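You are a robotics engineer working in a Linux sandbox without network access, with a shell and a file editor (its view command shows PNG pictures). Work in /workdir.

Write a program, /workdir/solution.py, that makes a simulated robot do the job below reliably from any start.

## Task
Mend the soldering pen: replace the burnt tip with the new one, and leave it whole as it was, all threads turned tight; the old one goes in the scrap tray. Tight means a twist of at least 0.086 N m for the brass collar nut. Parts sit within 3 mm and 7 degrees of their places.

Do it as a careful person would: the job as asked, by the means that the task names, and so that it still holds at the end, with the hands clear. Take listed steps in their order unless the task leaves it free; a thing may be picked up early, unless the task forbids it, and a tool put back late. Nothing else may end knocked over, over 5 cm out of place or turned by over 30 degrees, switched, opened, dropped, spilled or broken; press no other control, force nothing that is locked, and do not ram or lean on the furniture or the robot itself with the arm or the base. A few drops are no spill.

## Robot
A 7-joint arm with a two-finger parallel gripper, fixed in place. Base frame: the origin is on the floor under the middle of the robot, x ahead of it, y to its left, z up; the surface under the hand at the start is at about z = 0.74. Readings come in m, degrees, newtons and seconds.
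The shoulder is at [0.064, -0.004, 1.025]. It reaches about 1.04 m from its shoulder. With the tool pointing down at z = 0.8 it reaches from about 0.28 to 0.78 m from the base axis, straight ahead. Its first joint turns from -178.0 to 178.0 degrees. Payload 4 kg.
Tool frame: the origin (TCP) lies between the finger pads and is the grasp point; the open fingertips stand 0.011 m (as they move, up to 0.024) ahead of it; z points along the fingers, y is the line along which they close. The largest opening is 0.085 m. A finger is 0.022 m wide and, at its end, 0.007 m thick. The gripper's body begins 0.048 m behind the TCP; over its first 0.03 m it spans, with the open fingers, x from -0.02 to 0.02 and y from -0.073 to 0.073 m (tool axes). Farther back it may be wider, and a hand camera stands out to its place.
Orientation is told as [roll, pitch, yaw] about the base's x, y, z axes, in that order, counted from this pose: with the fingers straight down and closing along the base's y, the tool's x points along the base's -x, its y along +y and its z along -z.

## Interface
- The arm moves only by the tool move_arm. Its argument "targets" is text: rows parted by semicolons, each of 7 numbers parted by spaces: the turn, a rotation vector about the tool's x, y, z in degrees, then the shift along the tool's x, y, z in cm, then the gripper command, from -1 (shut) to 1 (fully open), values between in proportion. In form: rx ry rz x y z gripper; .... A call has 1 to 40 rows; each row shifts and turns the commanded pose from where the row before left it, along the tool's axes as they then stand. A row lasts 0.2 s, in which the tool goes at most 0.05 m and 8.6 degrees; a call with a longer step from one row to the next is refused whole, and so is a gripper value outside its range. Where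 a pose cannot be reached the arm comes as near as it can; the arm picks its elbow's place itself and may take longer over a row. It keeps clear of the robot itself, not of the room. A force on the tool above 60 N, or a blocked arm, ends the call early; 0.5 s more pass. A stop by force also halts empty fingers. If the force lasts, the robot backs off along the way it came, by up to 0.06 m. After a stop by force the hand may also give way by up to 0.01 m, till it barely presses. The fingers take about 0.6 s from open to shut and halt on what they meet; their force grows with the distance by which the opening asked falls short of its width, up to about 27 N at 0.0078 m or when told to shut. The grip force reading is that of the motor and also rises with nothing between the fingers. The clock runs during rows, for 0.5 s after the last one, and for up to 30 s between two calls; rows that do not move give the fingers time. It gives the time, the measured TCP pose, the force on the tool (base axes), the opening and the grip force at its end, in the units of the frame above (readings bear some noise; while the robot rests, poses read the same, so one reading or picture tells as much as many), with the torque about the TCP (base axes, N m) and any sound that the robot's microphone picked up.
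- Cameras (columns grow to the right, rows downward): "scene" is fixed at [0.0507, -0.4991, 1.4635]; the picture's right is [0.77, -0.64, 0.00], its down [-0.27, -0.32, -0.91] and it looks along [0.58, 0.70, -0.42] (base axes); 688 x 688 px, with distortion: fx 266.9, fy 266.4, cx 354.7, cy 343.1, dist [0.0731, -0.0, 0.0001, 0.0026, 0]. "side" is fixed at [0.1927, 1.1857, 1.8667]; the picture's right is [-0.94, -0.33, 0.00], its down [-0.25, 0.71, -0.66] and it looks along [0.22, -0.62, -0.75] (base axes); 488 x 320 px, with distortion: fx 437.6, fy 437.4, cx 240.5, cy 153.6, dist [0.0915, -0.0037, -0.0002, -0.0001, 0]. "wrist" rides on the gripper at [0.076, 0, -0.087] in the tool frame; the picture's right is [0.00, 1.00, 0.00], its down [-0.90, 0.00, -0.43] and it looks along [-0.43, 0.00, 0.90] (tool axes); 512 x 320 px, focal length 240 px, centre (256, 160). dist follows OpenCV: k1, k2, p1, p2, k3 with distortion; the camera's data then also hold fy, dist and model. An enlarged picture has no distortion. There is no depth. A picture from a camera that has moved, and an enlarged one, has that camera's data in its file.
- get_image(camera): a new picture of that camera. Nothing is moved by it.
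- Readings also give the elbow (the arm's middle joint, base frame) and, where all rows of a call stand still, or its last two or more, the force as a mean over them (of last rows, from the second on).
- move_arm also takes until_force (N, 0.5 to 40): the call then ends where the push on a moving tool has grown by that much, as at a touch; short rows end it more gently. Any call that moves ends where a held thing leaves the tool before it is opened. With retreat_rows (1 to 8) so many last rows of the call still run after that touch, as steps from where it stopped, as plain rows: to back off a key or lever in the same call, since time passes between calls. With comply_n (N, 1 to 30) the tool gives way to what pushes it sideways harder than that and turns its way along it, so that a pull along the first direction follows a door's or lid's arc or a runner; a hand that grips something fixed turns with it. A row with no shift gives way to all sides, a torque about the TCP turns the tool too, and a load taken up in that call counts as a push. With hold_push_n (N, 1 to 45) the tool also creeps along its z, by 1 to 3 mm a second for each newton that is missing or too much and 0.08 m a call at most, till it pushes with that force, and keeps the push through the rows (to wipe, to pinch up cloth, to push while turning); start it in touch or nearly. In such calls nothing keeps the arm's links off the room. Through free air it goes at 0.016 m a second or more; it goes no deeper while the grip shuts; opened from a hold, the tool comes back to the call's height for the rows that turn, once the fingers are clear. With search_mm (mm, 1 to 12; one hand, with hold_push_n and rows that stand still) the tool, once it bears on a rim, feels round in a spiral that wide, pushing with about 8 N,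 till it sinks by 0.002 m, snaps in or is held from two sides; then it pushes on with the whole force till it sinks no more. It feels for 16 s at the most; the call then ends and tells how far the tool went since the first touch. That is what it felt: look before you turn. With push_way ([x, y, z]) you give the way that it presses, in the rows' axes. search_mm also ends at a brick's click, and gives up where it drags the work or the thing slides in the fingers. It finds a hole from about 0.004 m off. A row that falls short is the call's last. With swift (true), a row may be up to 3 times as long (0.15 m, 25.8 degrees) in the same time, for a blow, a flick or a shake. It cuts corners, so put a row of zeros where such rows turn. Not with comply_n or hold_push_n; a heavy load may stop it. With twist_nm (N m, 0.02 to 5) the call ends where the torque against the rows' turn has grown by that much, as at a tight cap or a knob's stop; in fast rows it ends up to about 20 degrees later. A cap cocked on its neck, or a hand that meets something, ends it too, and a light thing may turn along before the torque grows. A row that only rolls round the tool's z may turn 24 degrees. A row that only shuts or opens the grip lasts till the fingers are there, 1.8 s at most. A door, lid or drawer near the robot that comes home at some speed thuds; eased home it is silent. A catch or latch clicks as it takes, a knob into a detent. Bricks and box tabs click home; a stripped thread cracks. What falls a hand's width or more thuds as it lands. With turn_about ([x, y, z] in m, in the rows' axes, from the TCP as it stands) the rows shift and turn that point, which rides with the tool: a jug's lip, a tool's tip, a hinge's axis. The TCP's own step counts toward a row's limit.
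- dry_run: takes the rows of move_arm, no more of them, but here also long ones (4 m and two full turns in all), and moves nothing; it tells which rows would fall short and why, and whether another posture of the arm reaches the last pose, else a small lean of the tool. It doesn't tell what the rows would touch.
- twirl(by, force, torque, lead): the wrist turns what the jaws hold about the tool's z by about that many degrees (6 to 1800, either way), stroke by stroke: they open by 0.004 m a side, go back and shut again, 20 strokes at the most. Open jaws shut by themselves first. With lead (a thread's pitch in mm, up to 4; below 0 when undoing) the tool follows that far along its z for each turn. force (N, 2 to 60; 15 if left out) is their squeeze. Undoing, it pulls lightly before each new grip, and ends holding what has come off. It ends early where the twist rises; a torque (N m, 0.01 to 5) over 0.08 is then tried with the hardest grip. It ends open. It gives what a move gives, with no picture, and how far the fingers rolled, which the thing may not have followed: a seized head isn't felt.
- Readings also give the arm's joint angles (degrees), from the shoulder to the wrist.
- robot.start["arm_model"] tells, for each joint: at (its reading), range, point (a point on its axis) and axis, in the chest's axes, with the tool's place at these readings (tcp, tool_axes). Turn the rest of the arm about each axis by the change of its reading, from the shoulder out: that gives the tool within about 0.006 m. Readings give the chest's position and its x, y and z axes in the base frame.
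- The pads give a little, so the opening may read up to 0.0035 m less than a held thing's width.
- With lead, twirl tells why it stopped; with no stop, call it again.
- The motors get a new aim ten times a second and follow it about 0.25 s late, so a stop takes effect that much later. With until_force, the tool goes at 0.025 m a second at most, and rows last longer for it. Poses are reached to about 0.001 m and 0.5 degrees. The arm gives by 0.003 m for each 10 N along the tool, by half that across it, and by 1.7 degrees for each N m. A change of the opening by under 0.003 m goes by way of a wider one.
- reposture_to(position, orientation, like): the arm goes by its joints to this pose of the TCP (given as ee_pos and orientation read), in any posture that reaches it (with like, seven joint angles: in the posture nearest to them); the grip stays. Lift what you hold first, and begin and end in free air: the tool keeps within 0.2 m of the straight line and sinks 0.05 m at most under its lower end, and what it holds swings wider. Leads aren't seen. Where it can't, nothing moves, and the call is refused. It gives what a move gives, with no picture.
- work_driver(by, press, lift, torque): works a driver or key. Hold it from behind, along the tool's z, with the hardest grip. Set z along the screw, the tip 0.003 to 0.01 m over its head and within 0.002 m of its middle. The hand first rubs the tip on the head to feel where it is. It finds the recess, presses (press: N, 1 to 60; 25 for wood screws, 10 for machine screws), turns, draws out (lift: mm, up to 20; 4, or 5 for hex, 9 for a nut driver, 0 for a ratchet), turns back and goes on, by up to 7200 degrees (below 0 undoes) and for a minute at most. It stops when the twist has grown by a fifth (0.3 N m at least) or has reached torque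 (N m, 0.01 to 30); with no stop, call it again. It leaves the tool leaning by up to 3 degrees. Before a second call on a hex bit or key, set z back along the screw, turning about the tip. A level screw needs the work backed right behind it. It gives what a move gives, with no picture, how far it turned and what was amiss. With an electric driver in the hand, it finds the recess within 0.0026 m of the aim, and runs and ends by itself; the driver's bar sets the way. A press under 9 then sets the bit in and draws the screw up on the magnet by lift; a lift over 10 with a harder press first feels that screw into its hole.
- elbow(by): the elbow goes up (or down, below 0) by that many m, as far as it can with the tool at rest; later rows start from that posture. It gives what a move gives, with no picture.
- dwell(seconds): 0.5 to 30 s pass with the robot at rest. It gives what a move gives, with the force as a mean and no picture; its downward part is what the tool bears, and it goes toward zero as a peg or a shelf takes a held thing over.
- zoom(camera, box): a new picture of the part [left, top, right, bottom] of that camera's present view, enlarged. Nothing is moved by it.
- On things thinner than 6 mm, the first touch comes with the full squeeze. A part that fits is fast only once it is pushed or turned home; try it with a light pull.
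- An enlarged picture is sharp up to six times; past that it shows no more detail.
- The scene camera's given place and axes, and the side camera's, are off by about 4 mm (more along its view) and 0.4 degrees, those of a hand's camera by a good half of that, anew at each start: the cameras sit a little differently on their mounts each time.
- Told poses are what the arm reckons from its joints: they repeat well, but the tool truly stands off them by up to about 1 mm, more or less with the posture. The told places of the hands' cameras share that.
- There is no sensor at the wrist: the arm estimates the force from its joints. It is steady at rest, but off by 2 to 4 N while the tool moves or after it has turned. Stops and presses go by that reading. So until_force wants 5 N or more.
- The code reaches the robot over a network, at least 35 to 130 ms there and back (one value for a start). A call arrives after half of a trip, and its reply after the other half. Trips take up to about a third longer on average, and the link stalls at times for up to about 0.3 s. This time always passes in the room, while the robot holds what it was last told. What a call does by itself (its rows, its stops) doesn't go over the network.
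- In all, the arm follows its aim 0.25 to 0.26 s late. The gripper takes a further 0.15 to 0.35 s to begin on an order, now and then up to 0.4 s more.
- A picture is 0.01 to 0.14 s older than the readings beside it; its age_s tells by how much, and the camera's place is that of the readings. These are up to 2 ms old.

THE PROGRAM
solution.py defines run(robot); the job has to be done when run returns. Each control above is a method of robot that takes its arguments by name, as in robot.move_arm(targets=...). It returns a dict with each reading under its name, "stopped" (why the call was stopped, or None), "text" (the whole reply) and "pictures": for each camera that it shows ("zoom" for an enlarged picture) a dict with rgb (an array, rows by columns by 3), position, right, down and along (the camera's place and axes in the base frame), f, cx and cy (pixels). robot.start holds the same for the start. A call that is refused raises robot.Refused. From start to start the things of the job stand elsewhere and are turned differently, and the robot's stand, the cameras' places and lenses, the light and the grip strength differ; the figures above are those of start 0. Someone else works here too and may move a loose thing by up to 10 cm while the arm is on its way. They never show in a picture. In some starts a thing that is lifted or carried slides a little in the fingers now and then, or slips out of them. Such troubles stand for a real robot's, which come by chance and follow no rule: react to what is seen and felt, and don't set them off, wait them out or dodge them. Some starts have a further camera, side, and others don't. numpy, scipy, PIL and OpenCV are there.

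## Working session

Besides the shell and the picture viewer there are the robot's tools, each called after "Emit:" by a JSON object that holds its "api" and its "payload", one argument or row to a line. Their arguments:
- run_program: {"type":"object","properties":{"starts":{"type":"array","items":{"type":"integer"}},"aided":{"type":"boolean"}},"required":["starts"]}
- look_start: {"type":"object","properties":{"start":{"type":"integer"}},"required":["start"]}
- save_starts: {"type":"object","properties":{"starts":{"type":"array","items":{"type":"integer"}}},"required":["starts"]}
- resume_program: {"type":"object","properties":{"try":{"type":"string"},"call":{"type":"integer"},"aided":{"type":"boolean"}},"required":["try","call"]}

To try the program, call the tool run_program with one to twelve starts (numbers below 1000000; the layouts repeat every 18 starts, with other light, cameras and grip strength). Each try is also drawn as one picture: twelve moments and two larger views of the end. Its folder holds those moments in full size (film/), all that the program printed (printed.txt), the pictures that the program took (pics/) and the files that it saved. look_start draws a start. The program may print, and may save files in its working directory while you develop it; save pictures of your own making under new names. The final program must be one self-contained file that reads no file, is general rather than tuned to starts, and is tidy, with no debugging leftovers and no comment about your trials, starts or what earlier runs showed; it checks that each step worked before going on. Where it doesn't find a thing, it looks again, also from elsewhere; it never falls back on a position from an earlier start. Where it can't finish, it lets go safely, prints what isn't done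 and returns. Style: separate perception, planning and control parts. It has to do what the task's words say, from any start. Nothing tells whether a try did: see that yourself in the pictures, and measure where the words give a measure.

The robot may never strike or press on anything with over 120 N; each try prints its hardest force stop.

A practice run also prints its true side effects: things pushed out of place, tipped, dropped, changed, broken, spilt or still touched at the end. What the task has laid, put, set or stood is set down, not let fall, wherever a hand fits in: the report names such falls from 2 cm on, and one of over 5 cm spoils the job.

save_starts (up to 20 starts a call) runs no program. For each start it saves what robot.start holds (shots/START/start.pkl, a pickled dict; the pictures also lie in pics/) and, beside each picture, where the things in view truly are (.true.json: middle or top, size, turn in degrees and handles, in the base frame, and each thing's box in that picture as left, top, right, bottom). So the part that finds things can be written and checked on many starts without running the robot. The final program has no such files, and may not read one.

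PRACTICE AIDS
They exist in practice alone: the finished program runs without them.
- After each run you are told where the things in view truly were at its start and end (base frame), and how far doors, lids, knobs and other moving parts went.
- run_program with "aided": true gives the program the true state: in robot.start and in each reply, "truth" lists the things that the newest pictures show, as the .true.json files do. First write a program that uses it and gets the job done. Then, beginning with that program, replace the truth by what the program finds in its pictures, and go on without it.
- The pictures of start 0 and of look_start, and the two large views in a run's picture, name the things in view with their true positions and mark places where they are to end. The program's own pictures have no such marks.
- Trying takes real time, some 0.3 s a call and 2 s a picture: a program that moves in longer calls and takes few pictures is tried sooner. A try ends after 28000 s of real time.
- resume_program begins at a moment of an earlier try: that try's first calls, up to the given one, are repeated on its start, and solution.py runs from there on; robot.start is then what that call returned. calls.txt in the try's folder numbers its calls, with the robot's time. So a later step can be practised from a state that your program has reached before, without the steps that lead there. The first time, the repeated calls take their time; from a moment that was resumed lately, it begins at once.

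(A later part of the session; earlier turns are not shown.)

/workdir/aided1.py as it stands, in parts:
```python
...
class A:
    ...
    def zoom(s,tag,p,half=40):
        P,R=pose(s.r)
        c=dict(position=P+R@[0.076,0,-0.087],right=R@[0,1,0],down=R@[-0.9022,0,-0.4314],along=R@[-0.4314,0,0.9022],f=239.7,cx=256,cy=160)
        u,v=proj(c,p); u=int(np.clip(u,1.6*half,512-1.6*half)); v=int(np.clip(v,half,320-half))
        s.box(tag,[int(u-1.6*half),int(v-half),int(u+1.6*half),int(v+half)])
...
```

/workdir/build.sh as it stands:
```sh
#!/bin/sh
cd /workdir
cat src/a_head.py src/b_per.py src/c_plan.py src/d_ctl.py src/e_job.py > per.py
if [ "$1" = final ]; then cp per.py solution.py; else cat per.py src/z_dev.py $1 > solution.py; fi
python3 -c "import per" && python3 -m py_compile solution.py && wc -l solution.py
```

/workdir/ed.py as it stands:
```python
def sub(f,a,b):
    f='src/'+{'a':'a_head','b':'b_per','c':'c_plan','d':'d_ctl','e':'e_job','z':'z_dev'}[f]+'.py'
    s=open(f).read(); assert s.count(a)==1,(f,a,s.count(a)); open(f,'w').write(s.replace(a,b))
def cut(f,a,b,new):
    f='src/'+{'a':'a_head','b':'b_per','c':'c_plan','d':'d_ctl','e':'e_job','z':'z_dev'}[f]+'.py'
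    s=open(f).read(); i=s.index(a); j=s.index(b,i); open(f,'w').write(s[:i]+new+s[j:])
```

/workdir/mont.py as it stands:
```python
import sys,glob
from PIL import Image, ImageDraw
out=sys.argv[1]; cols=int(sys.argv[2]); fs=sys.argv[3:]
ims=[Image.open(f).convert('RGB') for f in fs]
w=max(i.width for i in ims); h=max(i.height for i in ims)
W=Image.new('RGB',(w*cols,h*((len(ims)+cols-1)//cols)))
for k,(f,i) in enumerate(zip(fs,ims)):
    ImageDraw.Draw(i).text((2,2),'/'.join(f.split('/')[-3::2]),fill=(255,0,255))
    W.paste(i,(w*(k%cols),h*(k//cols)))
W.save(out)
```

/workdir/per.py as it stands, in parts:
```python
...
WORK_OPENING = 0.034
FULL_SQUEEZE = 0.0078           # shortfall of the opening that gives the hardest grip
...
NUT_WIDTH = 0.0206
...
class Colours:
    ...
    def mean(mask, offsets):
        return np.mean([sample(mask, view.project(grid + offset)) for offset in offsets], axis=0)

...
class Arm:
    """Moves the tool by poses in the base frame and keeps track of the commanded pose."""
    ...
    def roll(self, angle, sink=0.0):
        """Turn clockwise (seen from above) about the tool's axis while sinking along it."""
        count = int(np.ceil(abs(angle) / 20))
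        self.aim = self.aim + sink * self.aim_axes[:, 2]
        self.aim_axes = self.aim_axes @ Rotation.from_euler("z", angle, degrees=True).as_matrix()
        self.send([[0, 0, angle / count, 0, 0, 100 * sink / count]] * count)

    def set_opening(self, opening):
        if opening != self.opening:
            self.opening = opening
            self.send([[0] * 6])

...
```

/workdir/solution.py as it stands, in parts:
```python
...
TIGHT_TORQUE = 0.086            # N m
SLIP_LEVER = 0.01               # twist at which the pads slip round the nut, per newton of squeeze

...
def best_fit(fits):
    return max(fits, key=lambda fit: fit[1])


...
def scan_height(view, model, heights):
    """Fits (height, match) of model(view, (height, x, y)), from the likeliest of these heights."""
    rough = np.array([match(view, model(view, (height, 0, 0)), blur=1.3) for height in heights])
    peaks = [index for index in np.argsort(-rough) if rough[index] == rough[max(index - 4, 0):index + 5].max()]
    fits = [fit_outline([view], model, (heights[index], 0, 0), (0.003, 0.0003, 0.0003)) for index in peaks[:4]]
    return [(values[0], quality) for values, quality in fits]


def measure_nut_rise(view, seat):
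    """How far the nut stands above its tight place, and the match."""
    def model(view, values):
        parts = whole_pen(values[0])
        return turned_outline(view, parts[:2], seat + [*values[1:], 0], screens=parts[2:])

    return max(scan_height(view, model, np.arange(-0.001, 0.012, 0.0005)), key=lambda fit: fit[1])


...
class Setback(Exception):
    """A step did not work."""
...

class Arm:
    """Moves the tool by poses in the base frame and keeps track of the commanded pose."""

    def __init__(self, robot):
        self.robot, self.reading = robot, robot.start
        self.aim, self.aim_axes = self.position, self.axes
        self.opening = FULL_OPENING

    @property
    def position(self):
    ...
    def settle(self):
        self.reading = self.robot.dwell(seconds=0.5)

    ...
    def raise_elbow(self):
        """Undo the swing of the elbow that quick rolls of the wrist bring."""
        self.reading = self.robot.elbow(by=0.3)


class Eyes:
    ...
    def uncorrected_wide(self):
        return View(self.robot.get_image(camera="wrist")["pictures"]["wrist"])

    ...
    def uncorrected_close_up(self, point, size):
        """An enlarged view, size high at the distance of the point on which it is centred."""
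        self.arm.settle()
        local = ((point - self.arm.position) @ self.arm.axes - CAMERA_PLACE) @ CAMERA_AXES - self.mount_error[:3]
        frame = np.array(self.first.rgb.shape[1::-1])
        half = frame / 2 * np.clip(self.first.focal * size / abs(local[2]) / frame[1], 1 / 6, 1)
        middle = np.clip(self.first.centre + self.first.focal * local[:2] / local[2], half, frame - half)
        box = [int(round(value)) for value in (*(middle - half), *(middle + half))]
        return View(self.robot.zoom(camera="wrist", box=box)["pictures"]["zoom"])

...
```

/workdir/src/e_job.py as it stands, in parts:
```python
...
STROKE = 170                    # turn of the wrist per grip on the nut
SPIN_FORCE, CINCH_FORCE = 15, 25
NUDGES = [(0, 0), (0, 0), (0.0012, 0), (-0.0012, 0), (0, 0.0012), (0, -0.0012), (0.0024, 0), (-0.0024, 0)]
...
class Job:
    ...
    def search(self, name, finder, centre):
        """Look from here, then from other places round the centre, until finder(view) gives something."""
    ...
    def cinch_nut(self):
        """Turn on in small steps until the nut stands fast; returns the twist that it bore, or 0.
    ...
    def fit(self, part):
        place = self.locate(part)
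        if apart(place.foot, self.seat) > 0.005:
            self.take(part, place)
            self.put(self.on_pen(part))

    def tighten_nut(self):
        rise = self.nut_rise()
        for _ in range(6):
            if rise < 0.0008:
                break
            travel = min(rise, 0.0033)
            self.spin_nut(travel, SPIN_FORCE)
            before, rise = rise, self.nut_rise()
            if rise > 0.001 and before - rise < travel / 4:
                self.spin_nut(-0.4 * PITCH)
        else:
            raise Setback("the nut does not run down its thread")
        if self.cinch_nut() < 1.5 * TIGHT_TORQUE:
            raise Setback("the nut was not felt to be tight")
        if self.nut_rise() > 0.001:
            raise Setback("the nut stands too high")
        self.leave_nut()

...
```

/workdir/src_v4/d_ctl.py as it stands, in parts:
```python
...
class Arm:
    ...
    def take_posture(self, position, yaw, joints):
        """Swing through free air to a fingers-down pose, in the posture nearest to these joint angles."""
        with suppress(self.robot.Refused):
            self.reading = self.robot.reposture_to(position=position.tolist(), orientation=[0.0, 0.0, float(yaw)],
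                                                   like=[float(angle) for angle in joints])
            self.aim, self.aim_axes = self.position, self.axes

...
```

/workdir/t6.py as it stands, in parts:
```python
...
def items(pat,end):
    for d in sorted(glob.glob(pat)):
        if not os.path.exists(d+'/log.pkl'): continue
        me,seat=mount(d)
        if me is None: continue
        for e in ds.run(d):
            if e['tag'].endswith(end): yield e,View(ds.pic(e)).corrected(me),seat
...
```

Emit:
{"api": "resume_program", "payload": {
  "try": "041_start410",
  "call": 316,
  "aided": true
}}

```text
start 410: the program ran to its end; ended at 614 s after 86 calls; force stops 0; side effects: none; picture: runs/048_start410/film.png
truly, at the start (base frame, m): new tip middle [0.429, 0.544, 0.772], turned -103.0 degrees; steel barrel middle [0.55, 0.4, 0.902], turned -90.0 degrees; brass collar nut middle [0.55, 0.4, 0.875], turned -90.0 degrees; scrap top [0.466, 0.292, 0.744], turned -124.0 degrees
truly, at the end (base frame, m): new tip middle [0.55, 0.4, 0.922], turned -118.0 degrees; steel barrel middle [0.55, 0.401, 0.902], turned -69.0 degrees; brass collar nut middle [0.55, 0.4, 0.875], turned -70.0 degrees; burnt tip middle [0.46, 0.297, 0.748], turned -103.0 degrees; scrap top [0.466, 0.291, 0.744], turned -124.0 degrees; scrap tray middle [0.466, 0.291, 0.749], turned -124.0 degrees; wooden tip rest middle [0.497, 0.528, 0.751], turned -103.0 degrees; tip leaflet middle [0.773, 0.37, 0.873], turned -96.0 degrees; red patch plug middle [0.526, 0.087, 0.746], turned 0.0 degrees; blue patch plug middle [0.432, 0.084, 0.746], turned 0.0 degrees; yellow patch plug middle [0.385, 0.074, 0.746], turned 0.0 degrees
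0 -0.06 0.0 -0.08 d 0.08 0.0262 0.1 [-68.0]
1 -0.1 -0.07 -0.09 d 0.02 0.0262 0.0 [-68.0]
2 -0.09 -0.07 0.01 d -0.08 0.0262 0.0 [-68.0]
3 -0.01 -0.05 -0.08 d 0.03 0.0262 0.0 [-68.0]
4 -0.1 -0.07 -0.09 d 0.02 0.0262 0.2 [-68.0]
5 -0.05 -0.11 -0.08 d -0.03 0.0262 0.1 [-68.0]
6 -0.07 -0.22 -0.28 d 0.06 0.0262 0.0 [-68.0]
7 -0.28 -0.12 -0.1 d -0.02 0.0262 0.1 [-68.0]
8 -0.11 -0.13 -0.12 d -0.01 0.0262 0.0 [-68.0]
9 -0.13 -0.22 -0.18 d -0.04 0.0259 0.1 [-68.0]
10 -0.2 -0.3 -0.32 d 0.02 0.0259 0.0 [-68.0]
11 -0.33 -0.23 -0.25 d 0.02 0.0259 0.0 [-68.0]
12 -0.25 -0.31 -0.34 d 0.03 0.0259 0.1 [-68.0]
13 -0.31 -0.31 -0.35 d 0.04 0.0259 0.2 [-68.0]
mean 0.01 0.04053217416888888
0 0.03 0.07 -0.02 d 0.09 0.0221 20.3 [-68.0]
1 -0.09 0.18 0.0 d 0.18 0.0221 25.2 [-68.0]
2 -0.12 -0.05 -0.03 d -0.02 0.0211 18.8 [-69.0]
3 -0.01 -0.17 -0.1 d -0.07 0.0208 18.6 [-68.0]
4 -0.21 0.04 -0.1 d 0.14 0.0211 20.1 [-69.0]
5 -0.09 -0.01 -0.14 d 0.13 0.0218 20.4 [-69.0]
6 -0.16 -0.07 -0.11 d 0.04 0.0221 26.2 [-70.0]
7 -0.05 -0.03 -0.15 d 0.12 0.0221 25.5 [-70.0]
8 -0.1 -0.26 -0.18 d -0.08 0.0211 19.7 [-70.0]
9 -0.24 -0.11 -0.24 d 0.13 0.0211 18.8 [-70.0]
10 -0.27 -0.03 -0.19 d 0.16 0.0218 21.0 [-70.0]
11 -0.12 -0.17 -0.3 d 0.13 0.0221 23.4 [-70.0]
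12 -0.28 -0.19 -0.35 d 0.16 0.0221 25.7 [-70.0]
13 -0.3 -0.28 -0.31 d 0.03 0.0218 24.7 [-70.0]
mean 0.08142857142857143 0.08356837601262666
end t 614.2 calls 86
```

```bash
cd /workdir && cat > x_tq.py <<'E'
def _run(robot):
    arm=Arm(robot); arm.opening=WORK_OPENING
    def truth():
        return [ t['yaw'] for t in arm.reading.get('truth',[]) if t['name']=='brass collar nut']
    for opening in (NUT_WIDTH - FULL_SQUEEZE * 31 / 44.1, 0):
        D=[]
        for i in range(16):
            arm.set_opening(opening)
            arm.roll(7)
            t1=arm.reading['ft_torque'][2]; w,g=arm.width,arm.squeeze; s=[k+str(v) for k,v in arm.reading.items() if 'sound' in k or 'hear' in k]
            arm.set_opening(0.03)
            t2=arm.reading['ft_torque'][2]
            D.append(t1-t2)
            print(i,'d %.2f'%(t1-t2),w,g,truth(),s)
        print('mean',np.mean(D),np.std(D))
        arm.roll(-112)
E
./build.sh x_tq.py; tail -5 runs/041_start407/calls.txt; tail -5 runs/041_start400/calls.txt; grep -il "crack" runs/*/log.txt runs/*/printed.txt | head
```

```text
1456 solution.py
331 509.4 s dwell
332 509.5 s zoom
333 511.4 s move_arm
334 513.6 s elbow
335 516.2 s move_arm
329 512.9 s dwell
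330 513.1 s zoom
331 515.0 s move_arm
332 518.0 s elbow
333 520.4 s move_arm
```

Emit:
{"api": "resume_program", "payload": {
  "try": "041_start407",
  "call": 331,
  "aided": true
}}

```text
start 407: the program ran to its end; ended at 627 s after 98 calls; force stops 0; side effects: none; picture: runs/049_start407/film.png
truly, at the start (base frame, m): new tip middle [0.441, 0.479, 0.772], turned -100.0 degrees; steel barrel middle [0.6, 0.35, 0.902], turned -90.0 degrees; brass collar nut middle [0.6, 0.35, 0.875], turned -90.0 degrees; burnt tip middle [0.6, 0.35, 0.922], turned -90.0 degrees; scrap top [0.584, 0.224, 0.744], turned -127.0 degrees; yellow patch plug middle [0.435, 0.024, 0.746], turned 0.0 degrees; blue patch plug middle [0.482, 0.034, 0.746], turned 0.0 degrees
truly, at the end (base frame, m): new tip middle [0.6, 0.35, 0.922], turned -118.0 degrees; steel barrel middle [0.601, 0.35, 0.902], turned -77.0 degrees; brass collar nut middle [0.6, 0.35, 0.875], turned 78.0 degrees; burnt tip middle [0.581, 0.232, 0.748], turned -121.0 degrees; scrap top [0.584, 0.224, 0.744], turned -127.0 degrees; scrap tray middle [0.584, 0.224, 0.749], turned -127.0 degrees; wooden tip rest middle [0.51, 0.466, 0.751], turned -100.0 degrees; tip leaflet middle [0.825, 0.348, 0.873], turned -89.0 degrees; red patch plug middle [0.576, 0.037, 0.746], turned 0.0 degrees; blue patch plug middle [0.482, 0.034, 0.746], turned 0.0 degrees; yellow patch plug middle [0.435, 0.024, 0.746], turned 0.0 degrees
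0 d 0.14 0.0204 25.6 [93.0] []
1 d 0.22 0.0212 27.1 [92.0] []
2 d 0.14 0.0216 27.6 [92.0] []
3 d 0.01 0.0216 33.9 [92.0] []
4 d 0.07 0.0212 32.6 [92.0] []
5 d -0.09 0.0208 28.7 [92.0] []
6 d 0.42 0.0208 26.1 [92.0] []
7 d 0.20 0.0212 27.3 [91.0] []
8 d 0.21 0.0216 34.4 [91.0] []
9 d 0.09 0.0212 33.1 [91.0] []
10 d -0.08 0.0208 25.9 [91.0] []
11 d 0.28 0.0208 25.4 [91.0] []
12 d -0.09 0.0212 26.5 [90.0] []
13 d 0.01 0.0216 35.2 [90.0] []
14 d -0.09 0.0216 34.0 [90.0] []
15 d -0.25 0.0212 25.6 [90.0] []
mean 0.074375 0.16665716118727092
0 d 0.18 0.0208 43.6 [90.0] []
1 d 0.42 0.0208 43.9 [89.0] []
2 d 0.58 0.0208 43.6 [83.0] []
3 d 0.43 0.0212 43.7 [80.0] []
4 d 0.18 0.0216 43.8 [80.0] []
5 d 0.23 0.0216 43.7 [80.0] []
6 d 0.14 0.0212 44.0 [80.0] []
7 d 0.18 0.0204 43.8 [80.0] []
8 d 0.60 0.0212 43.6 [79.0] []
9 d 0.44 0.0216 44.0 [79.0] []
10 d 0.25 0.0216 43.5 [79.0] []
11 d 0.05 0.0212 43.5 [79.0] []
12 d 0.11 0.0208 43.7 [79.0] []
13 d 0.26 0.0208 43.6 [78.0] []
14 d 0.43 0.0212 43.5 [78.0] []
15 d 0.10 0.0216 44.1 [78.0] []
mean 0.28625 0.16762588553084515
end t 627.1 calls 98
```

Emit:
{"api": "resume_program", "payload": {
  "try": "041_start400",
  "call": 329,
  "aided": true
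}}

```text
start 400: the program ran to its end; ended at 628 s after 98 calls; force stops 0; side effects: none; picture: runs/050_start400/film.png
truly, at the start (base frame, m): new tip middle [0.352, 0.4, 0.772], turned -80.0 degrees; steel barrel middle [0.45, 0.3, 0.902], turned -90.0 degrees; brass collar nut middle [0.45, 0.3, 0.875], turned -90.0 degrees; burnt tip middle [0.45, 0.3, 0.922], turned -90.0 degrees; scrap top [0.369, 0.194, 0.744], turned -107.0 degrees; blue patch plug middle [0.332, -0.016, 0.746], turned 0.0 degrees; red patch plug middle [0.426, -0.013, 0.746], turned 0.0 degrees; yellow patch plug middle [0.285, -0.026, 0.746], turned 0.0 degrees
truly, at the end (base frame, m): new tip middle [0.45, 0.3, 0.922], turned -90.0 degrees; steel barrel middle [0.45, 0.299, 0.902], turned -72.0 degrees; brass collar nut middle [0.45, 0.3, 0.875], turned 0.0 degrees; burnt tip middle [0.357, 0.198, 0.748], turned -101.0 degrees; scrap top [0.369, 0.194, 0.744], turned -107.0 degrees; wooden tip rest middle [0.421, 0.411, 0.751], turned -80.0 degrees; scrap tray middle [0.369, 0.194, 0.749], turned -107.0 degrees; tip leaflet middle [0.727, 0.231, 0.873], turned -73.0 degrees; red patch plug middle [0.426, -0.013, 0.746], turned 0.0 degrees; blue patch plug middle [0.332, -0.016, 0.746], turned 0.0 degrees; yellow patch plug middle [0.285, -0.026, 0.746], turned 0.0 degrees
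0 d 0.25 0.0216 16.4 [2.0] []
1 d -0.08 0.0216 16.4 [2.0] []
2 d -0.06 0.0212 15.4 [2.0] []
3 d 0.11 0.0209 15.5 [2.0] []
4 d 0.18 0.0212 16.0 [2.0] []
5 d 0.02 0.0216 17.3 [2.0] []
6 d 0.15 0.0216 16.4 [2.0] []
7 d -0.08 0.0212 19.1 [2.0] []
8 d -0.03 0.0209 15.5 [2.0] []
9 d 0.23 0.0212 16.8 [2.0] []
10 d 0.07 0.0212 16.5 [2.0] []
11 d -0.01 0.0216 16.6 [2.0] []
12 d -0.02 0.0212 15.4 [2.0] []
13 d 0.01 0.0209 15.3 [2.0] []
14 d 0.10 0.0209 16.4 [2.0] []
15 d -0.11 0.0212 16.9 [2.0] []
mean 0.045625 0.11022526650001804
0 d 0.04 0.0216 21.4 [1.0] []
1 d 0.11 0.0216 21.0 [1.0] []
2 d 0.13 0.0212 20.9 [1.0] []
3 d -0.05 0.0209 21.0 [1.0] []
4 d 0.29 0.0209 21.0 [1.0] []
5 d -0.06 0.0212 20.6 [1.0] []
6 d 0.12 0.0216 21.2 [1.0] []
7 d -0.17 0.0212 21.2 [1.0] []
8 d -0.06 0.0209 20.6 [1.0] []
9 d 0.19 0.0209 20.5 [1.0] []
10 d 0.09 0.0212 20.2 [1.0] []
11 d 0.15 0.0216 20.6 [0.0] []
12 d -0.12 0.0216 20.7 [0.0] []
13 d -0.14 0.0212 20.9 [0.0] []
14 d 0.05 0.0209 20.8 [0.0] []
15 d 0.03 0.0212 20.4 [0.0] []
mean 0.03749999999999999 0.12482487732819927
end t 627.9 calls 98
```

```bash
cd /workdir && rm -rf src_v6 && cp -r src src_v6 && python3 - <<'E'
from ed import sub, cut
sub('a','SLIP_LEVER = 0.01               # twist at which','SLIP_LEVER = 0.007              # least twist at which')
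sub('e','SPIN_FORCE, CINCH_FORCE = 15, 25','SPIN_FORCE, CINCH_FORCE = 15, 30')
sub('e','if self.cinch_nut() < 1.5 * TIGHT_TORQUE:','if self.cinch_nut() < TIGHT_TORQUE:')
sub('b','return max(scan_height(view, model, np.arange(-0.001, 0.012, 0.0005)), key=lambda fit: fit[1])','return best_fit(scan_height(view, model, np.arange(-0.001, 0.012, 0.0005)))')
sub('d','''class Arm:
''','''def ask(robot, control, **arguments):
    """The reply of one of the robot's controls; a refusal counts as a setback."""
    try:
        return getattr(robot, control)(**arguments)
    except robot.Refused as refusal:
        raise Setback(f"{control} was refused ({refusal})") from refusal


class Arm:
''')
sub('d','self.reading = self.robot.dwell(seconds=0.5)','self.reading = ask(self.robot, "dwell", seconds=0.5)')
sub('d','''        self.reading = self.robot.elbow(by=0.3)''','''        with suppress(self.robot.Refused):
            self.reading = self.robot.elbow(by=0.3)''')
sub('d','self.robot.get_image(camera="wrist")','ask(self.robot, "get_image", camera="wrist")')
sub('d','self.robot.zoom(camera="wrist", box=box)','ask(self.robot, "zoom", camera="wrist", box=box)')
for f in ('a_head','b_per','c_plan','d_ctl'):
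    s=open(f'src/{f}.py').read().rstrip('\n')+'\n\n\n'; open(f'src/{f}.py','w').write(s)
s=open('src/e_job.py').read().rstrip('\n')+'\n'; open('src/e_job.py','w').write(s)
E
./build.sh final; python3 - <<'E'
import ast,re
s=open('/workdir/solution.py').read(); t=ast.parse(s)
names=set()
for n in ast.walk(t):
    if isinstance(n,(ast.FunctionDef,ast.ClassDef)): names.add(n.name)
    if isinstance(n,ast.Name) and isinstance(n.ctx,ast.Store): names.add(n.id)
    if isinstance(n,ast.Attribute) and isinstance(n.ctx,ast.Store): names.add(n.attr)
print('once:',[n for n in names if len(re.findall(r'\b'+n+r'\b',s))<2])
for f in ast.walk(t):
    if isinstance(f,ast.FunctionDef):
        st={n.id for n in ast.walk(f) if isinstance(n,ast.Name) and isinstance(n.ctx,ast.Store)}|{a.arg for a in f.args.args}
        ld={n.id for n in ast.walk(f) if isinstance(n,ast.Name) and isinstance(n.ctx,ast.Load)}
        if st-ld-{'_','self'}: print(f.name,st-ld)
print(max(map(len,s.split('\n'))), re.findall(r'\n{4,}',s), re.findall(r' +\n',s), [l for l in s.split('\n') if re.search(r'open\(|pickle|truth|trial|debug',l)])
E
```

```text
1396 solution.py
once: []
120 [] [] []
```

Emit:
{"api": "run_program", "payload": {
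  "starts": [2000,2001,2002,2003,2004,2005,2006,2007,2008,2009,2010,2011]
}}

```text
start 2000: the program ran to its end; ended at 496 s after 332 calls; force stops 0; side effects: none; picture: runs/051_start2000/film.png
truly, at the start (base frame, m): new tip middle [0.504, 0.52, 0.772], turned -109.0 degrees; steel barrel middle [0.55, 0.4, 0.902], turned -90.0 degrees; brass collar nut middle [0.55, 0.4, 0.875], turned -90.0 degrees; burnt tip middle [0.55, 0.4, 0.922], turned -90.0 degrees; scrap top [0.513, 0.235, 0.744], turned -126.0 degrees
truly, at the end (base frame, m): new tip middle [0.55, 0.4, 0.922], turned -118.0 degrees; steel barrel middle [0.55, 0.399, 0.902], turned -70.0 degrees; brass collar nut middle [0.55, 0.4, 0.875], turned 66.0 degrees; burnt tip middle [0.503, 0.233, 0.748], turned -98.0 degrees; scrap top [0.513, 0.235, 0.744], turned -126.0 degrees; scrap tray middle [0.513, 0.235, 0.749], turned -126.0 degrees; wooden tip rest middle [0.57, 0.497, 0.751], turned -109.0 degrees; blue patch plug middle [0.432, 0.084, 0.746], turned 0.0 degrees; red patch plug middle [0.526, 0.087, 0.746], turned 0.0 degrees; yellow patch plug middle [0.385, 0.074, 0.746], turned 0.0 degrees

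start 2001: the program ran to its end; ended at 480 s after 335 calls; force stops 0; side effects: none; picture: runs/051_start2001/film.png
truly, at the start (base frame, m): new tip middle [0.382, 0.323, 0.772], turned -67.0 degrees; steel barrel middle [0.5, 0.25, 0.902], turned -90.0 degrees; brass collar nut middle [0.5, 0.25, 0.875], turned -90.0 degrees; burnt tip middle [0.5, 0.25, 0.922], turned -90.0 degrees; scrap top [0.476, 0.098, 0.744], turned -99.0 degrees; wooden tip rest middle [0.446, 0.35, 0.751], turned -67.0 degrees
truly, at the end (base frame, m): new tip middle [0.501, 0.25, 0.922], turned -79.0 degrees; steel barrel middle [0.501, 0.25, 0.902], turned -36.0 degrees; brass collar nut middle [0.5, 0.25, 0.875], turned -33.0 degrees; burnt tip middle [0.466, 0.102, 0.748], turned -116.0 degrees; scrap top [0.476, 0.098, 0.744], turned -99.0 degrees; scrap tray middle [0.476, 0.098, 0.749], turned -99.0 degrees; wooden tip rest middle [0.446, 0.35, 0.751], turned -67.0 degrees; tip leaflet middle [0.74, 0.229, 0.873], turned -100.0 degrees; blue patch plug middle [0.382, -0.066, 0.746], turned 0.0 degrees; red patch plug middle [0.476, -0.063, 0.746], turned 0.0 degrees

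start 2002: the program ran to its end; ended at 504 s after 354 calls; force stops 0; side effects: none; picture: runs/051_start2002/film.png
truly, at the start (base frame, m): new tip middle [0.352, 0.4, 0.772], turned -80.0 degrees; steel barrel middle [0.45, 0.3, 0.902], turned -90.0 degrees; brass collar nut middle [0.45, 0.3, 0.875], turned -90.0 degrees; scrap top [0.369, 0.194, 0.744], turned -107.0 degrees
truly, at the end (base frame, m): new tip middle [0.45, 0.3, 0.922], turned 4.0 degrees; steel barrel middle [0.45, 0.3, 0.902], turned -73.0 degrees; brass collar nut middle [0.45, 0.3, 0.875], turned 47.0 degrees; burnt tip middle [0.367, 0.193, 0.748], turned -87.0 degrees; scrap top [0.369, 0.194, 0.744], turned -107.0 degrees; scrap tray middle [0.369, 0.194, 0.749], turned -107.0 degrees; wooden tip rest middle [0.421, 0.411, 0.751], turned -80.0 degrees; blue patch plug middle [0.332, -0.016, 0.746], turned 0.0 degrees; red patch plug middle [0.426, -0.013, 0.746], turned 0.0 degrees

start 2003: the program ran to its end; ended at 530 s after 354 calls; force stops 0; side effects: none; picture: runs/051_start2003/film.png
truly, at the start (base frame, m): new tip middle [0.34, 0.476, 0.772], turned -119.0 degrees; steel barrel middle [0.45, 0.3, 0.902], turned -90.0 degrees; brass collar nut middle [0.45, 0.3, 0.875], turned -90.0 degrees; burnt tip middle [0.45, 0.3, 0.922], turned -90.0 degrees; scrap top [0.396, 0.116, 0.744], turned -57.0 degrees
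truly, at the end (base frame, m): new tip middle [0.45, 0.3, 0.922], turned -136.0 degrees; steel barrel middle [0.45, 0.3, 0.902], turned -73.0 degrees; brass collar nut middle [0.45, 0.3, 0.875], turned 47.0 degrees; burnt tip middle [0.387, 0.123, 0.748], turned -116.0 degrees; scrap top [0.396, 0.117, 0.744], turned -57.0 degrees; scrap tray middle [0.396, 0.117, 0.749], turned -57.0 degrees; wooden tip rest middle [0.401, 0.442, 0.751], turned -118.0 degrees; blue patch plug middle [0.332, -0.016, 0.746], turned 0.0 degrees; red patch plug middle [0.426, -0.013, 0.746], turned 0.0 degrees

start 2004: the program ran to its end; ended at 523 s after 334 calls; force stops 0; side effects: none; picture: runs/051_start2004/film.png
truly, at the start (base frame, m): new tip middle [0.465, 0.458, 0.772], turned -71.0 degrees; steel barrel middle [0.6, 0.4, 0.902], turned -90.0 degrees; brass collar nut middle [0.6, 0.4, 0.875], turned -90.0 degrees; scrap top [0.582, 0.227, 0.744], turned -71.0 degrees
truly, at the end (base frame, m): new tip middle [0.6, 0.4, 0.922], turned -82.0 degrees; steel barrel middle [0.599, 0.4, 0.902], turned -69.0 degrees; brass collar nut middle [0.6, 0.4, 0.875], turned -4.0 degrees; burnt tip middle [0.574, 0.236, 0.748], turned -118.0 degrees; scrap top [0.582, 0.227, 0.744], turned -71.0 degrees; scrap tray middle [0.582, 0.227, 0.749], turned -71.0 degrees; wooden tip rest middle [0.531, 0.481, 0.751], turned -71.0 degrees; blue patch plug middle [0.482, 0.084, 0.746], turned 0.0 degrees; yellow patch plug middle [0.435, 0.074, 0.746], turned 0.0 degrees; red patch plug middle [0.576, 0.087, 0.746], turned 0.0 degrees

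start 2005: the program ran to its end; ended at 507 s after 332 calls; force stops 0; side effects: none; picture: runs/051_start2005/film.png
truly, at the start (base frame, m): new tip middle [0.452, 0.327, 0.772], turned -87.0 degrees; steel barrel middle [0.55, 0.25, 0.902], turned -90.0 degrees; brass collar nut middle [0.55, 0.25, 0.875], turned -90.0 degrees; scrap top [0.535, 0.078, 0.744], turned -97.0 degrees; wooden tip rest middle [0.522, 0.331, 0.751], turned -87.0 degrees
truly, at the end (base frame, m): new tip middle [0.55, 0.25, 0.922], turned -97.0 degrees; steel barrel middle [0.55, 0.25, 0.902], turned -79.0 degrees; brass collar nut middle [0.55, 0.25, 0.875], turned 7.0 degrees; burnt tip middle [0.534, 0.086, 0.748], turned -125.0 degrees; scrap top [0.534, 0.077, 0.744], turned -97.0 degrees; wooden tip rest middle [0.522, 0.33, 0.751], turned -87.0 degrees; scrap tray middle [0.534, 0.077, 0.749], turned -97.0 degrees; tip leaflet middle [0.766, 0.213, 0.873], turned -86.0 degrees; blue patch plug middle [0.432, -0.066, 0.746], turned 0.0 degrees

start 2006: the program ran to its end; ended at 514 s after 336 calls; force stops 0; side effects: none; picture: runs/051_start2006/film.png
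truly, at the start (base frame, m): new tip middle [0.38, 0.578, 0.772], turned -111.0 degrees; steel barrel middle [0.5, 0.4, 0.902], turned -90.0 degrees; brass collar nut middle [0.5, 0.4, 0.875], turned -90.0 degrees; scrap top [0.494, 0.228, 0.744], turned -75.0 degrees
truly, at the end (base frame, m): new tip middle [0.5, 0.399, 0.922], turned -129.0 degrees; steel barrel middle [0.5, 0.4, 0.902], turned -68.0 degrees; brass collar nut middle [0.5, 0.4, 0.875], turned 112.0 degrees; burnt tip middle [0.489, 0.235, 0.748], turned -114.0 degrees; scrap top [0.494, 0.227, 0.744], turned -75.0 degrees; scrap tray middle [0.494, 0.227, 0.749], turned -75.0 degrees; blue patch plug middle [0.382, 0.084, 0.746], turned 0.0 degrees; wooden tip rest middle [0.445, 0.552, 0.751], turned -111.0 degrees; red patch plug middle [0.476, 0.087, 0.746], turned 0.0 degrees; yellow patch plug middle [0.335, 0.074, 0.746], turned 0.0 degrees

start 2007: the program ran to its end; ended at 482 s after 330 calls; force stops 0; side effects: none; picture: runs/051_start2007/film.png
truly, at the start (base frame, m): new tip middle [0.312, 0.514, 0.772], turned -77.0 degrees; steel barrel middle [0.4, 0.4, 0.902], turned -90.0 degrees; brass collar nut middle [0.4, 0.4, 0.875], turned -90.0 degrees; burnt tip middle [0.4, 0.4, 0.922], turned -90.0 degrees; scrap top [0.287, 0.291, 0.744], turned -77.0 degrees; red patch plug middle [0.376, 0.087, 0.746], turned 0.0 degrees; blue patch plug middle [0.282, 0.084, 0.746], turned 0.0 degrees; scrap tray middle [0.287, 0.291, 0.749], turned -77.0 degrees; yellow patch plug middle [0.235, 0.074, 0.746], turned 0.0 degrees; black patch plug middle [0.423, -0.063, 0.746], turned 0.0 degrees; tip leaflet middle [0.667, 0.38, 0.873], turned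 -83.0 degrees; white patch plug middle [0.329, -0.066, 0.744], turned 0.0 degrees; red patch lead middle [0.376, -0.085, 0.743]
truly, at the end (base frame, m): new tip middle [0.4, 0.4, 0.922], turned -91.0 degrees; steel barrel middle [0.4, 0.399, 0.902], turned -64.0 degrees; brass collar nut middle [0.4, 0.4, 0.875], turned 91.0 degrees; burnt tip middle [0.282, 0.287, 0.748], turned -79.0 degrees; scrap top [0.287, 0.291, 0.744], turned -77.0 degrees; scrap tray middle [0.287, 0.291, 0.749], turned -77.0 degrees; wooden tip rest middle [0.38, 0.531, 0.751], turned -77.0 degrees; blue patch plug middle [0.282, 0.084, 0.746], turned 0.0 degrees; red patch plug middle [0.376, 0.087, 0.746], turned 0.0 degrees; yellow patch plug middle [0.235, 0.074, 0.746], turned 0.0 degrees; tip leaflet middle [0.667, 0.38, 0.873], turned -83.0 degrees

start 2008: the program ran to its end; ended at 518 s after 340 calls; force stops 0; side effects: none; picture: runs/051_start2008/film.png
truly, at the start (base frame, m): new tip middle [0.375, 0.536, 0.772], turned -79.0 degrees; steel barrel middle [0.45, 0.4, 0.902], turned -90.0 degrees; brass collar nut middle [0.45, 0.4, 0.875], turned -90.0 degrees; scrap top [0.348, 0.272, 0.744], turned -90.0 degrees; scrap tray middle [0.348, 0.272, 0.749], turned -90.0 degrees
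truly, at the end (base frame, m): new tip middle [0.45, 0.4, 0.922], turned -96.0 degrees; steel barrel middle [0.45, 0.4, 0.902], turned -64.0 degrees; brass collar nut middle [0.45, 0.4, 0.875], turned 40.0 degrees; burnt tip middle [0.34, 0.272, 0.748], turned -92.0 degrees; scrap top [0.348, 0.271, 0.744], turned -90.0 degrees; scrap tray middle [0.348, 0.271, 0.749], turned -90.0 degrees; blue patch plug middle [0.332, 0.084, 0.746], turned 0.0 degrees; tip leaflet middle [0.693, 0.359, 0.873], turned -92.0 degrees; red patch plug middle [0.426, 0.087, 0.746], turned 0.0 degrees; wooden tip rest middle [0.443, 0.55, 0.751], turned -79.0 degrees; yellow patch plug middle [0.285, 0.074, 0.746], turned 0.0 degrees

start 2009: the program ran to its end; ended at 542 s after 356 calls; force stops 0; side effects: none; picture: runs/051_start2009/film.png
truly, at the start (base frame, m): new tip middle [0.441, 0.479, 0.772], turned -100.0 degrees; steel barrel middle [0.6, 0.35, 0.902], turned -90.0 degrees; brass collar nut middle [0.6, 0.35, 0.875], turned -90.0 degrees; burnt tip middle [0.6, 0.35, 0.922], turned -90.0 degrees; scrap top [0.584, 0.224, 0.744], turned -127.0 degrees; yellow patch plug middle [0.435, 0.024, 0.746], turned 0.0 degrees; blue patch plug middle [0.482, 0.034, 0.746], turned 0.0 degrees
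truly, at the end (base frame, m): new tip middle [0.6, 0.349, 0.922], turned -118.0 degrees; steel barrel middle [0.6, 0.35, 0.902], turned -75.0 degrees; brass collar nut middle [0.6, 0.35, 0.875], turned 75.0 degrees; burnt tip middle [0.58, 0.228, 0.748], turned -113.0 degrees; scrap top [0.584, 0.224, 0.744], turned -127.0 degrees; scrap tray middle [0.584, 0.224, 0.749], turned -127.0 degrees; wooden tip rest middle [0.51, 0.466, 0.751], turned -100.0 degrees; blue patch plug middle [0.482, 0.034, 0.746], turned 0.0 degrees; yellow patch plug middle [0.435, 0.024, 0.746], turned 0.0 degrees; red patch plug middle [0.576, 0.037, 0.746], turned 0.0 degrees; tip leaflet middle [0.825, 0.348, 0.873], turned -89.0 degrees

start 2010: the program ran to its end; ended at 506 s after 336 calls; force stops 0; side effects: none; picture: runs/051_start2010/film.png
truly, at the start (base frame, m): new tip middle [0.396, 0.461, 0.772], turned -87.0 degrees; steel barrel middle [0.45, 0.3, 0.902], turned -90.0 degrees; brass collar nut middle [0.45, 0.3, 0.875], turned -90.0 degrees; burnt tip middle [0.45, 0.3, 0.922], turned -90.0 degrees; scrap top [0.439, 0.167, 0.744], turned -68.0 degrees; blue patch plug middle [0.332, -0.016, 0.746], turned 0.0 degrees; red patch plug middle [0.426, -0.013, 0.746], turned 0.0 degrees; yellow patch plug middle [0.285, -0.026, 0.746], turned 0.0 degrees; white patch plug middle [0.379, -0.166, 0.744], turned 0.0 degrees; scrap tray middle [0.439, 0.167, 0.749], turned -68.0 degrees
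truly, at the end (base frame, m): new tip middle [0.45, 0.3, 0.922], turned -99.0 degrees; steel barrel middle [0.45, 0.3, 0.902], turned -73.0 degrees; brass collar nut middle [0.45, 0.3, 0.875], turned 22.0 degrees; burnt tip middle [0.433, 0.174, 0.748], turned -110.0 degrees; scrap top [0.439, 0.167, 0.744], turned -68.0 degrees; scrap tray middle [0.439, 0.167, 0.749], turned -68.0 degrees; wooden tip rest middle [0.466, 0.464, 0.751], turned -87.0 degrees; blue patch plug middle [0.332, -0.016, 0.746], turned 0.0 degrees; tip leaflet middle [0.709, 0.261, 0.873], turned -97.0 degrees; red patch plug middle [0.426, -0.013, 0.746], turned 0.0 degrees

start 2011: the program ran to its end; ended at 483 s after 330 calls; force stops 0; side effects: none; picture: runs/051_start2011/film.png
truly, at the start (base frame, m): new tip middle [0.325, 0.449, 0.772], turned -97.0 degrees; steel barrel middle [0.45, 0.3, 0.902], turned -90.0 degrees; brass collar nut middle [0.45, 0.3, 0.875], turned -90.0 degrees; scrap top [0.352, 0.212, 0.744], turned -78.0 degrees
truly, at the end (base frame, m): new tip middle [0.45, 0.3, 0.922], turned -125.0 degrees; steel barrel middle [0.45, 0.3, 0.902], turned -49.0 degrees; brass collar nut middle [0.45, 0.3, 0.875], turned 15.0 degrees; burnt tip middle [0.342, 0.208, 0.748], turned -93.0 degrees; scrap top [0.352, 0.213, 0.744], turned -78.0 degrees; scrap tray middle [0.352, 0.213, 0.749], turned -78.0 degrees; wooden tip rest middle [0.395, 0.441, 0.751], turned -97.0 degrees; blue patch plug middle [0.332, -0.016, 0.746], turned 0.0 degrees; red patch plug middle [0.426, -0.013, 0.746], turned 0.0 degrees
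```

```bash
cd /workdir; for d in runs/051*; do echo "$d: $(cat $d/printed.txt | tr '\n' ' ')"; done; ls runs/051_start2002 runs/051_start2002/film; ls runs/051_start2002/pics | wc -l;  ls runs/051_start2002/pics | tail -5
```

```text
runs/051_start2000: 
runs/051_start2001: 
runs/051_start2002: 
runs/051_start2003: 
runs/051_start2004: 
runs/051_start2005: 
runs/051_start2006: 
runs/051_start2007: 
runs/051_start2008: 
runs/051_start2009: 
runs/051_start2010: 
runs/051_start2011: 
runs/051_start2002:
calls.txt
film
film.png
pics
printed.txt
solution.py

runs/051_start2002/film:
00_0s.png
01_30s.png
02_55s.png
03_81s.png
04_104s.png
05_132s.png
06_165s.png
07_213s.png
08_267s.png
09_338s.png
10_418s.png
11_504s.png
96
313_zoom.png
348_zoom.json
348_zoom.png
394_zoom.json
394_zoom.png
```

View /workdir/runs/051_start2002/film.png

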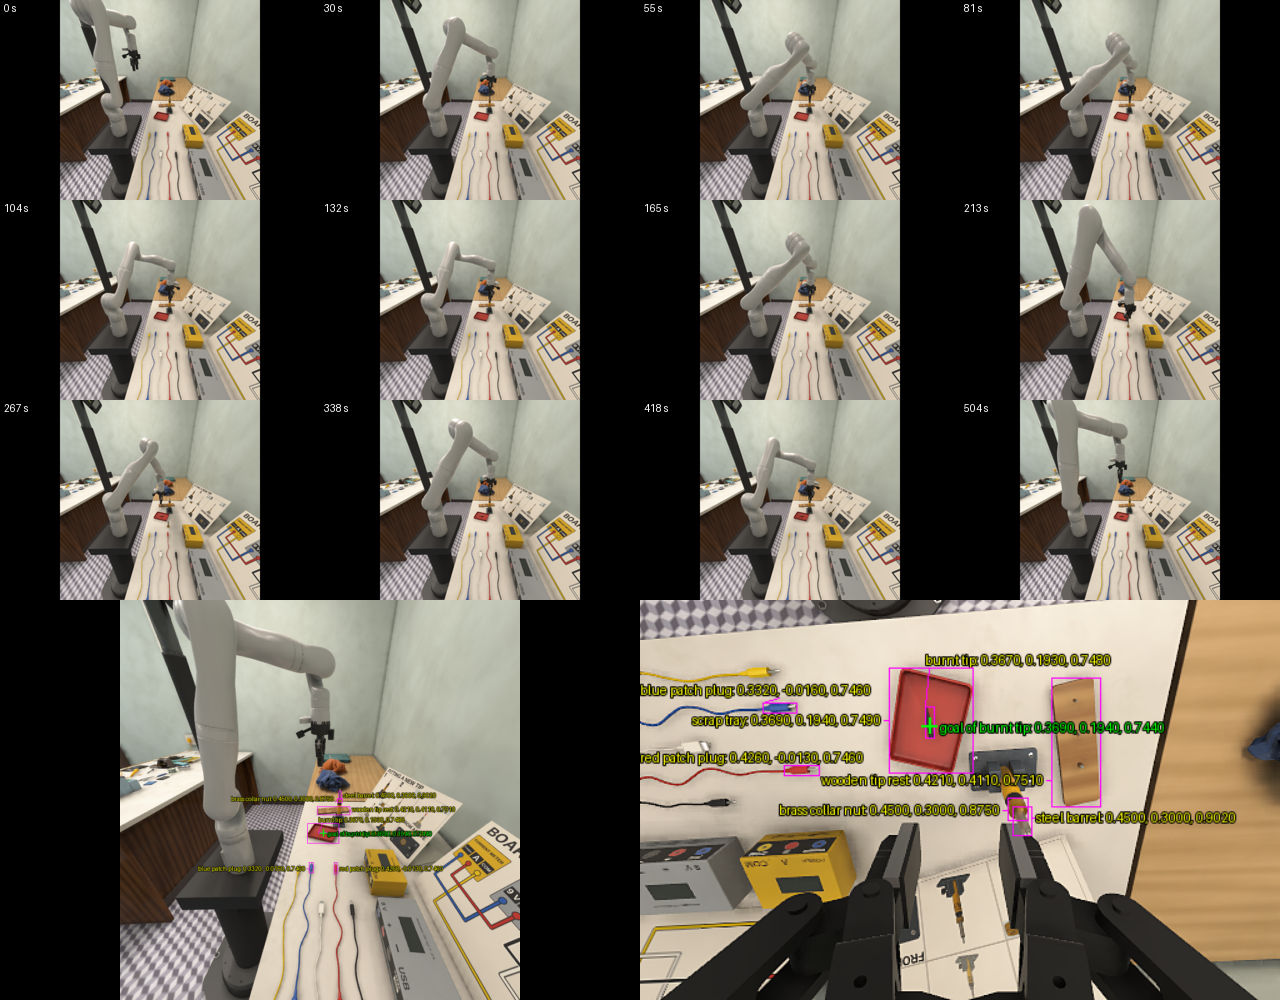

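```bash
cd /workdir && python3 mont.py m051.png 4 $(for d in runs/051*; do ls $d/pics/*zoom.png | tail -1; done)
```

```text
(no output)
```

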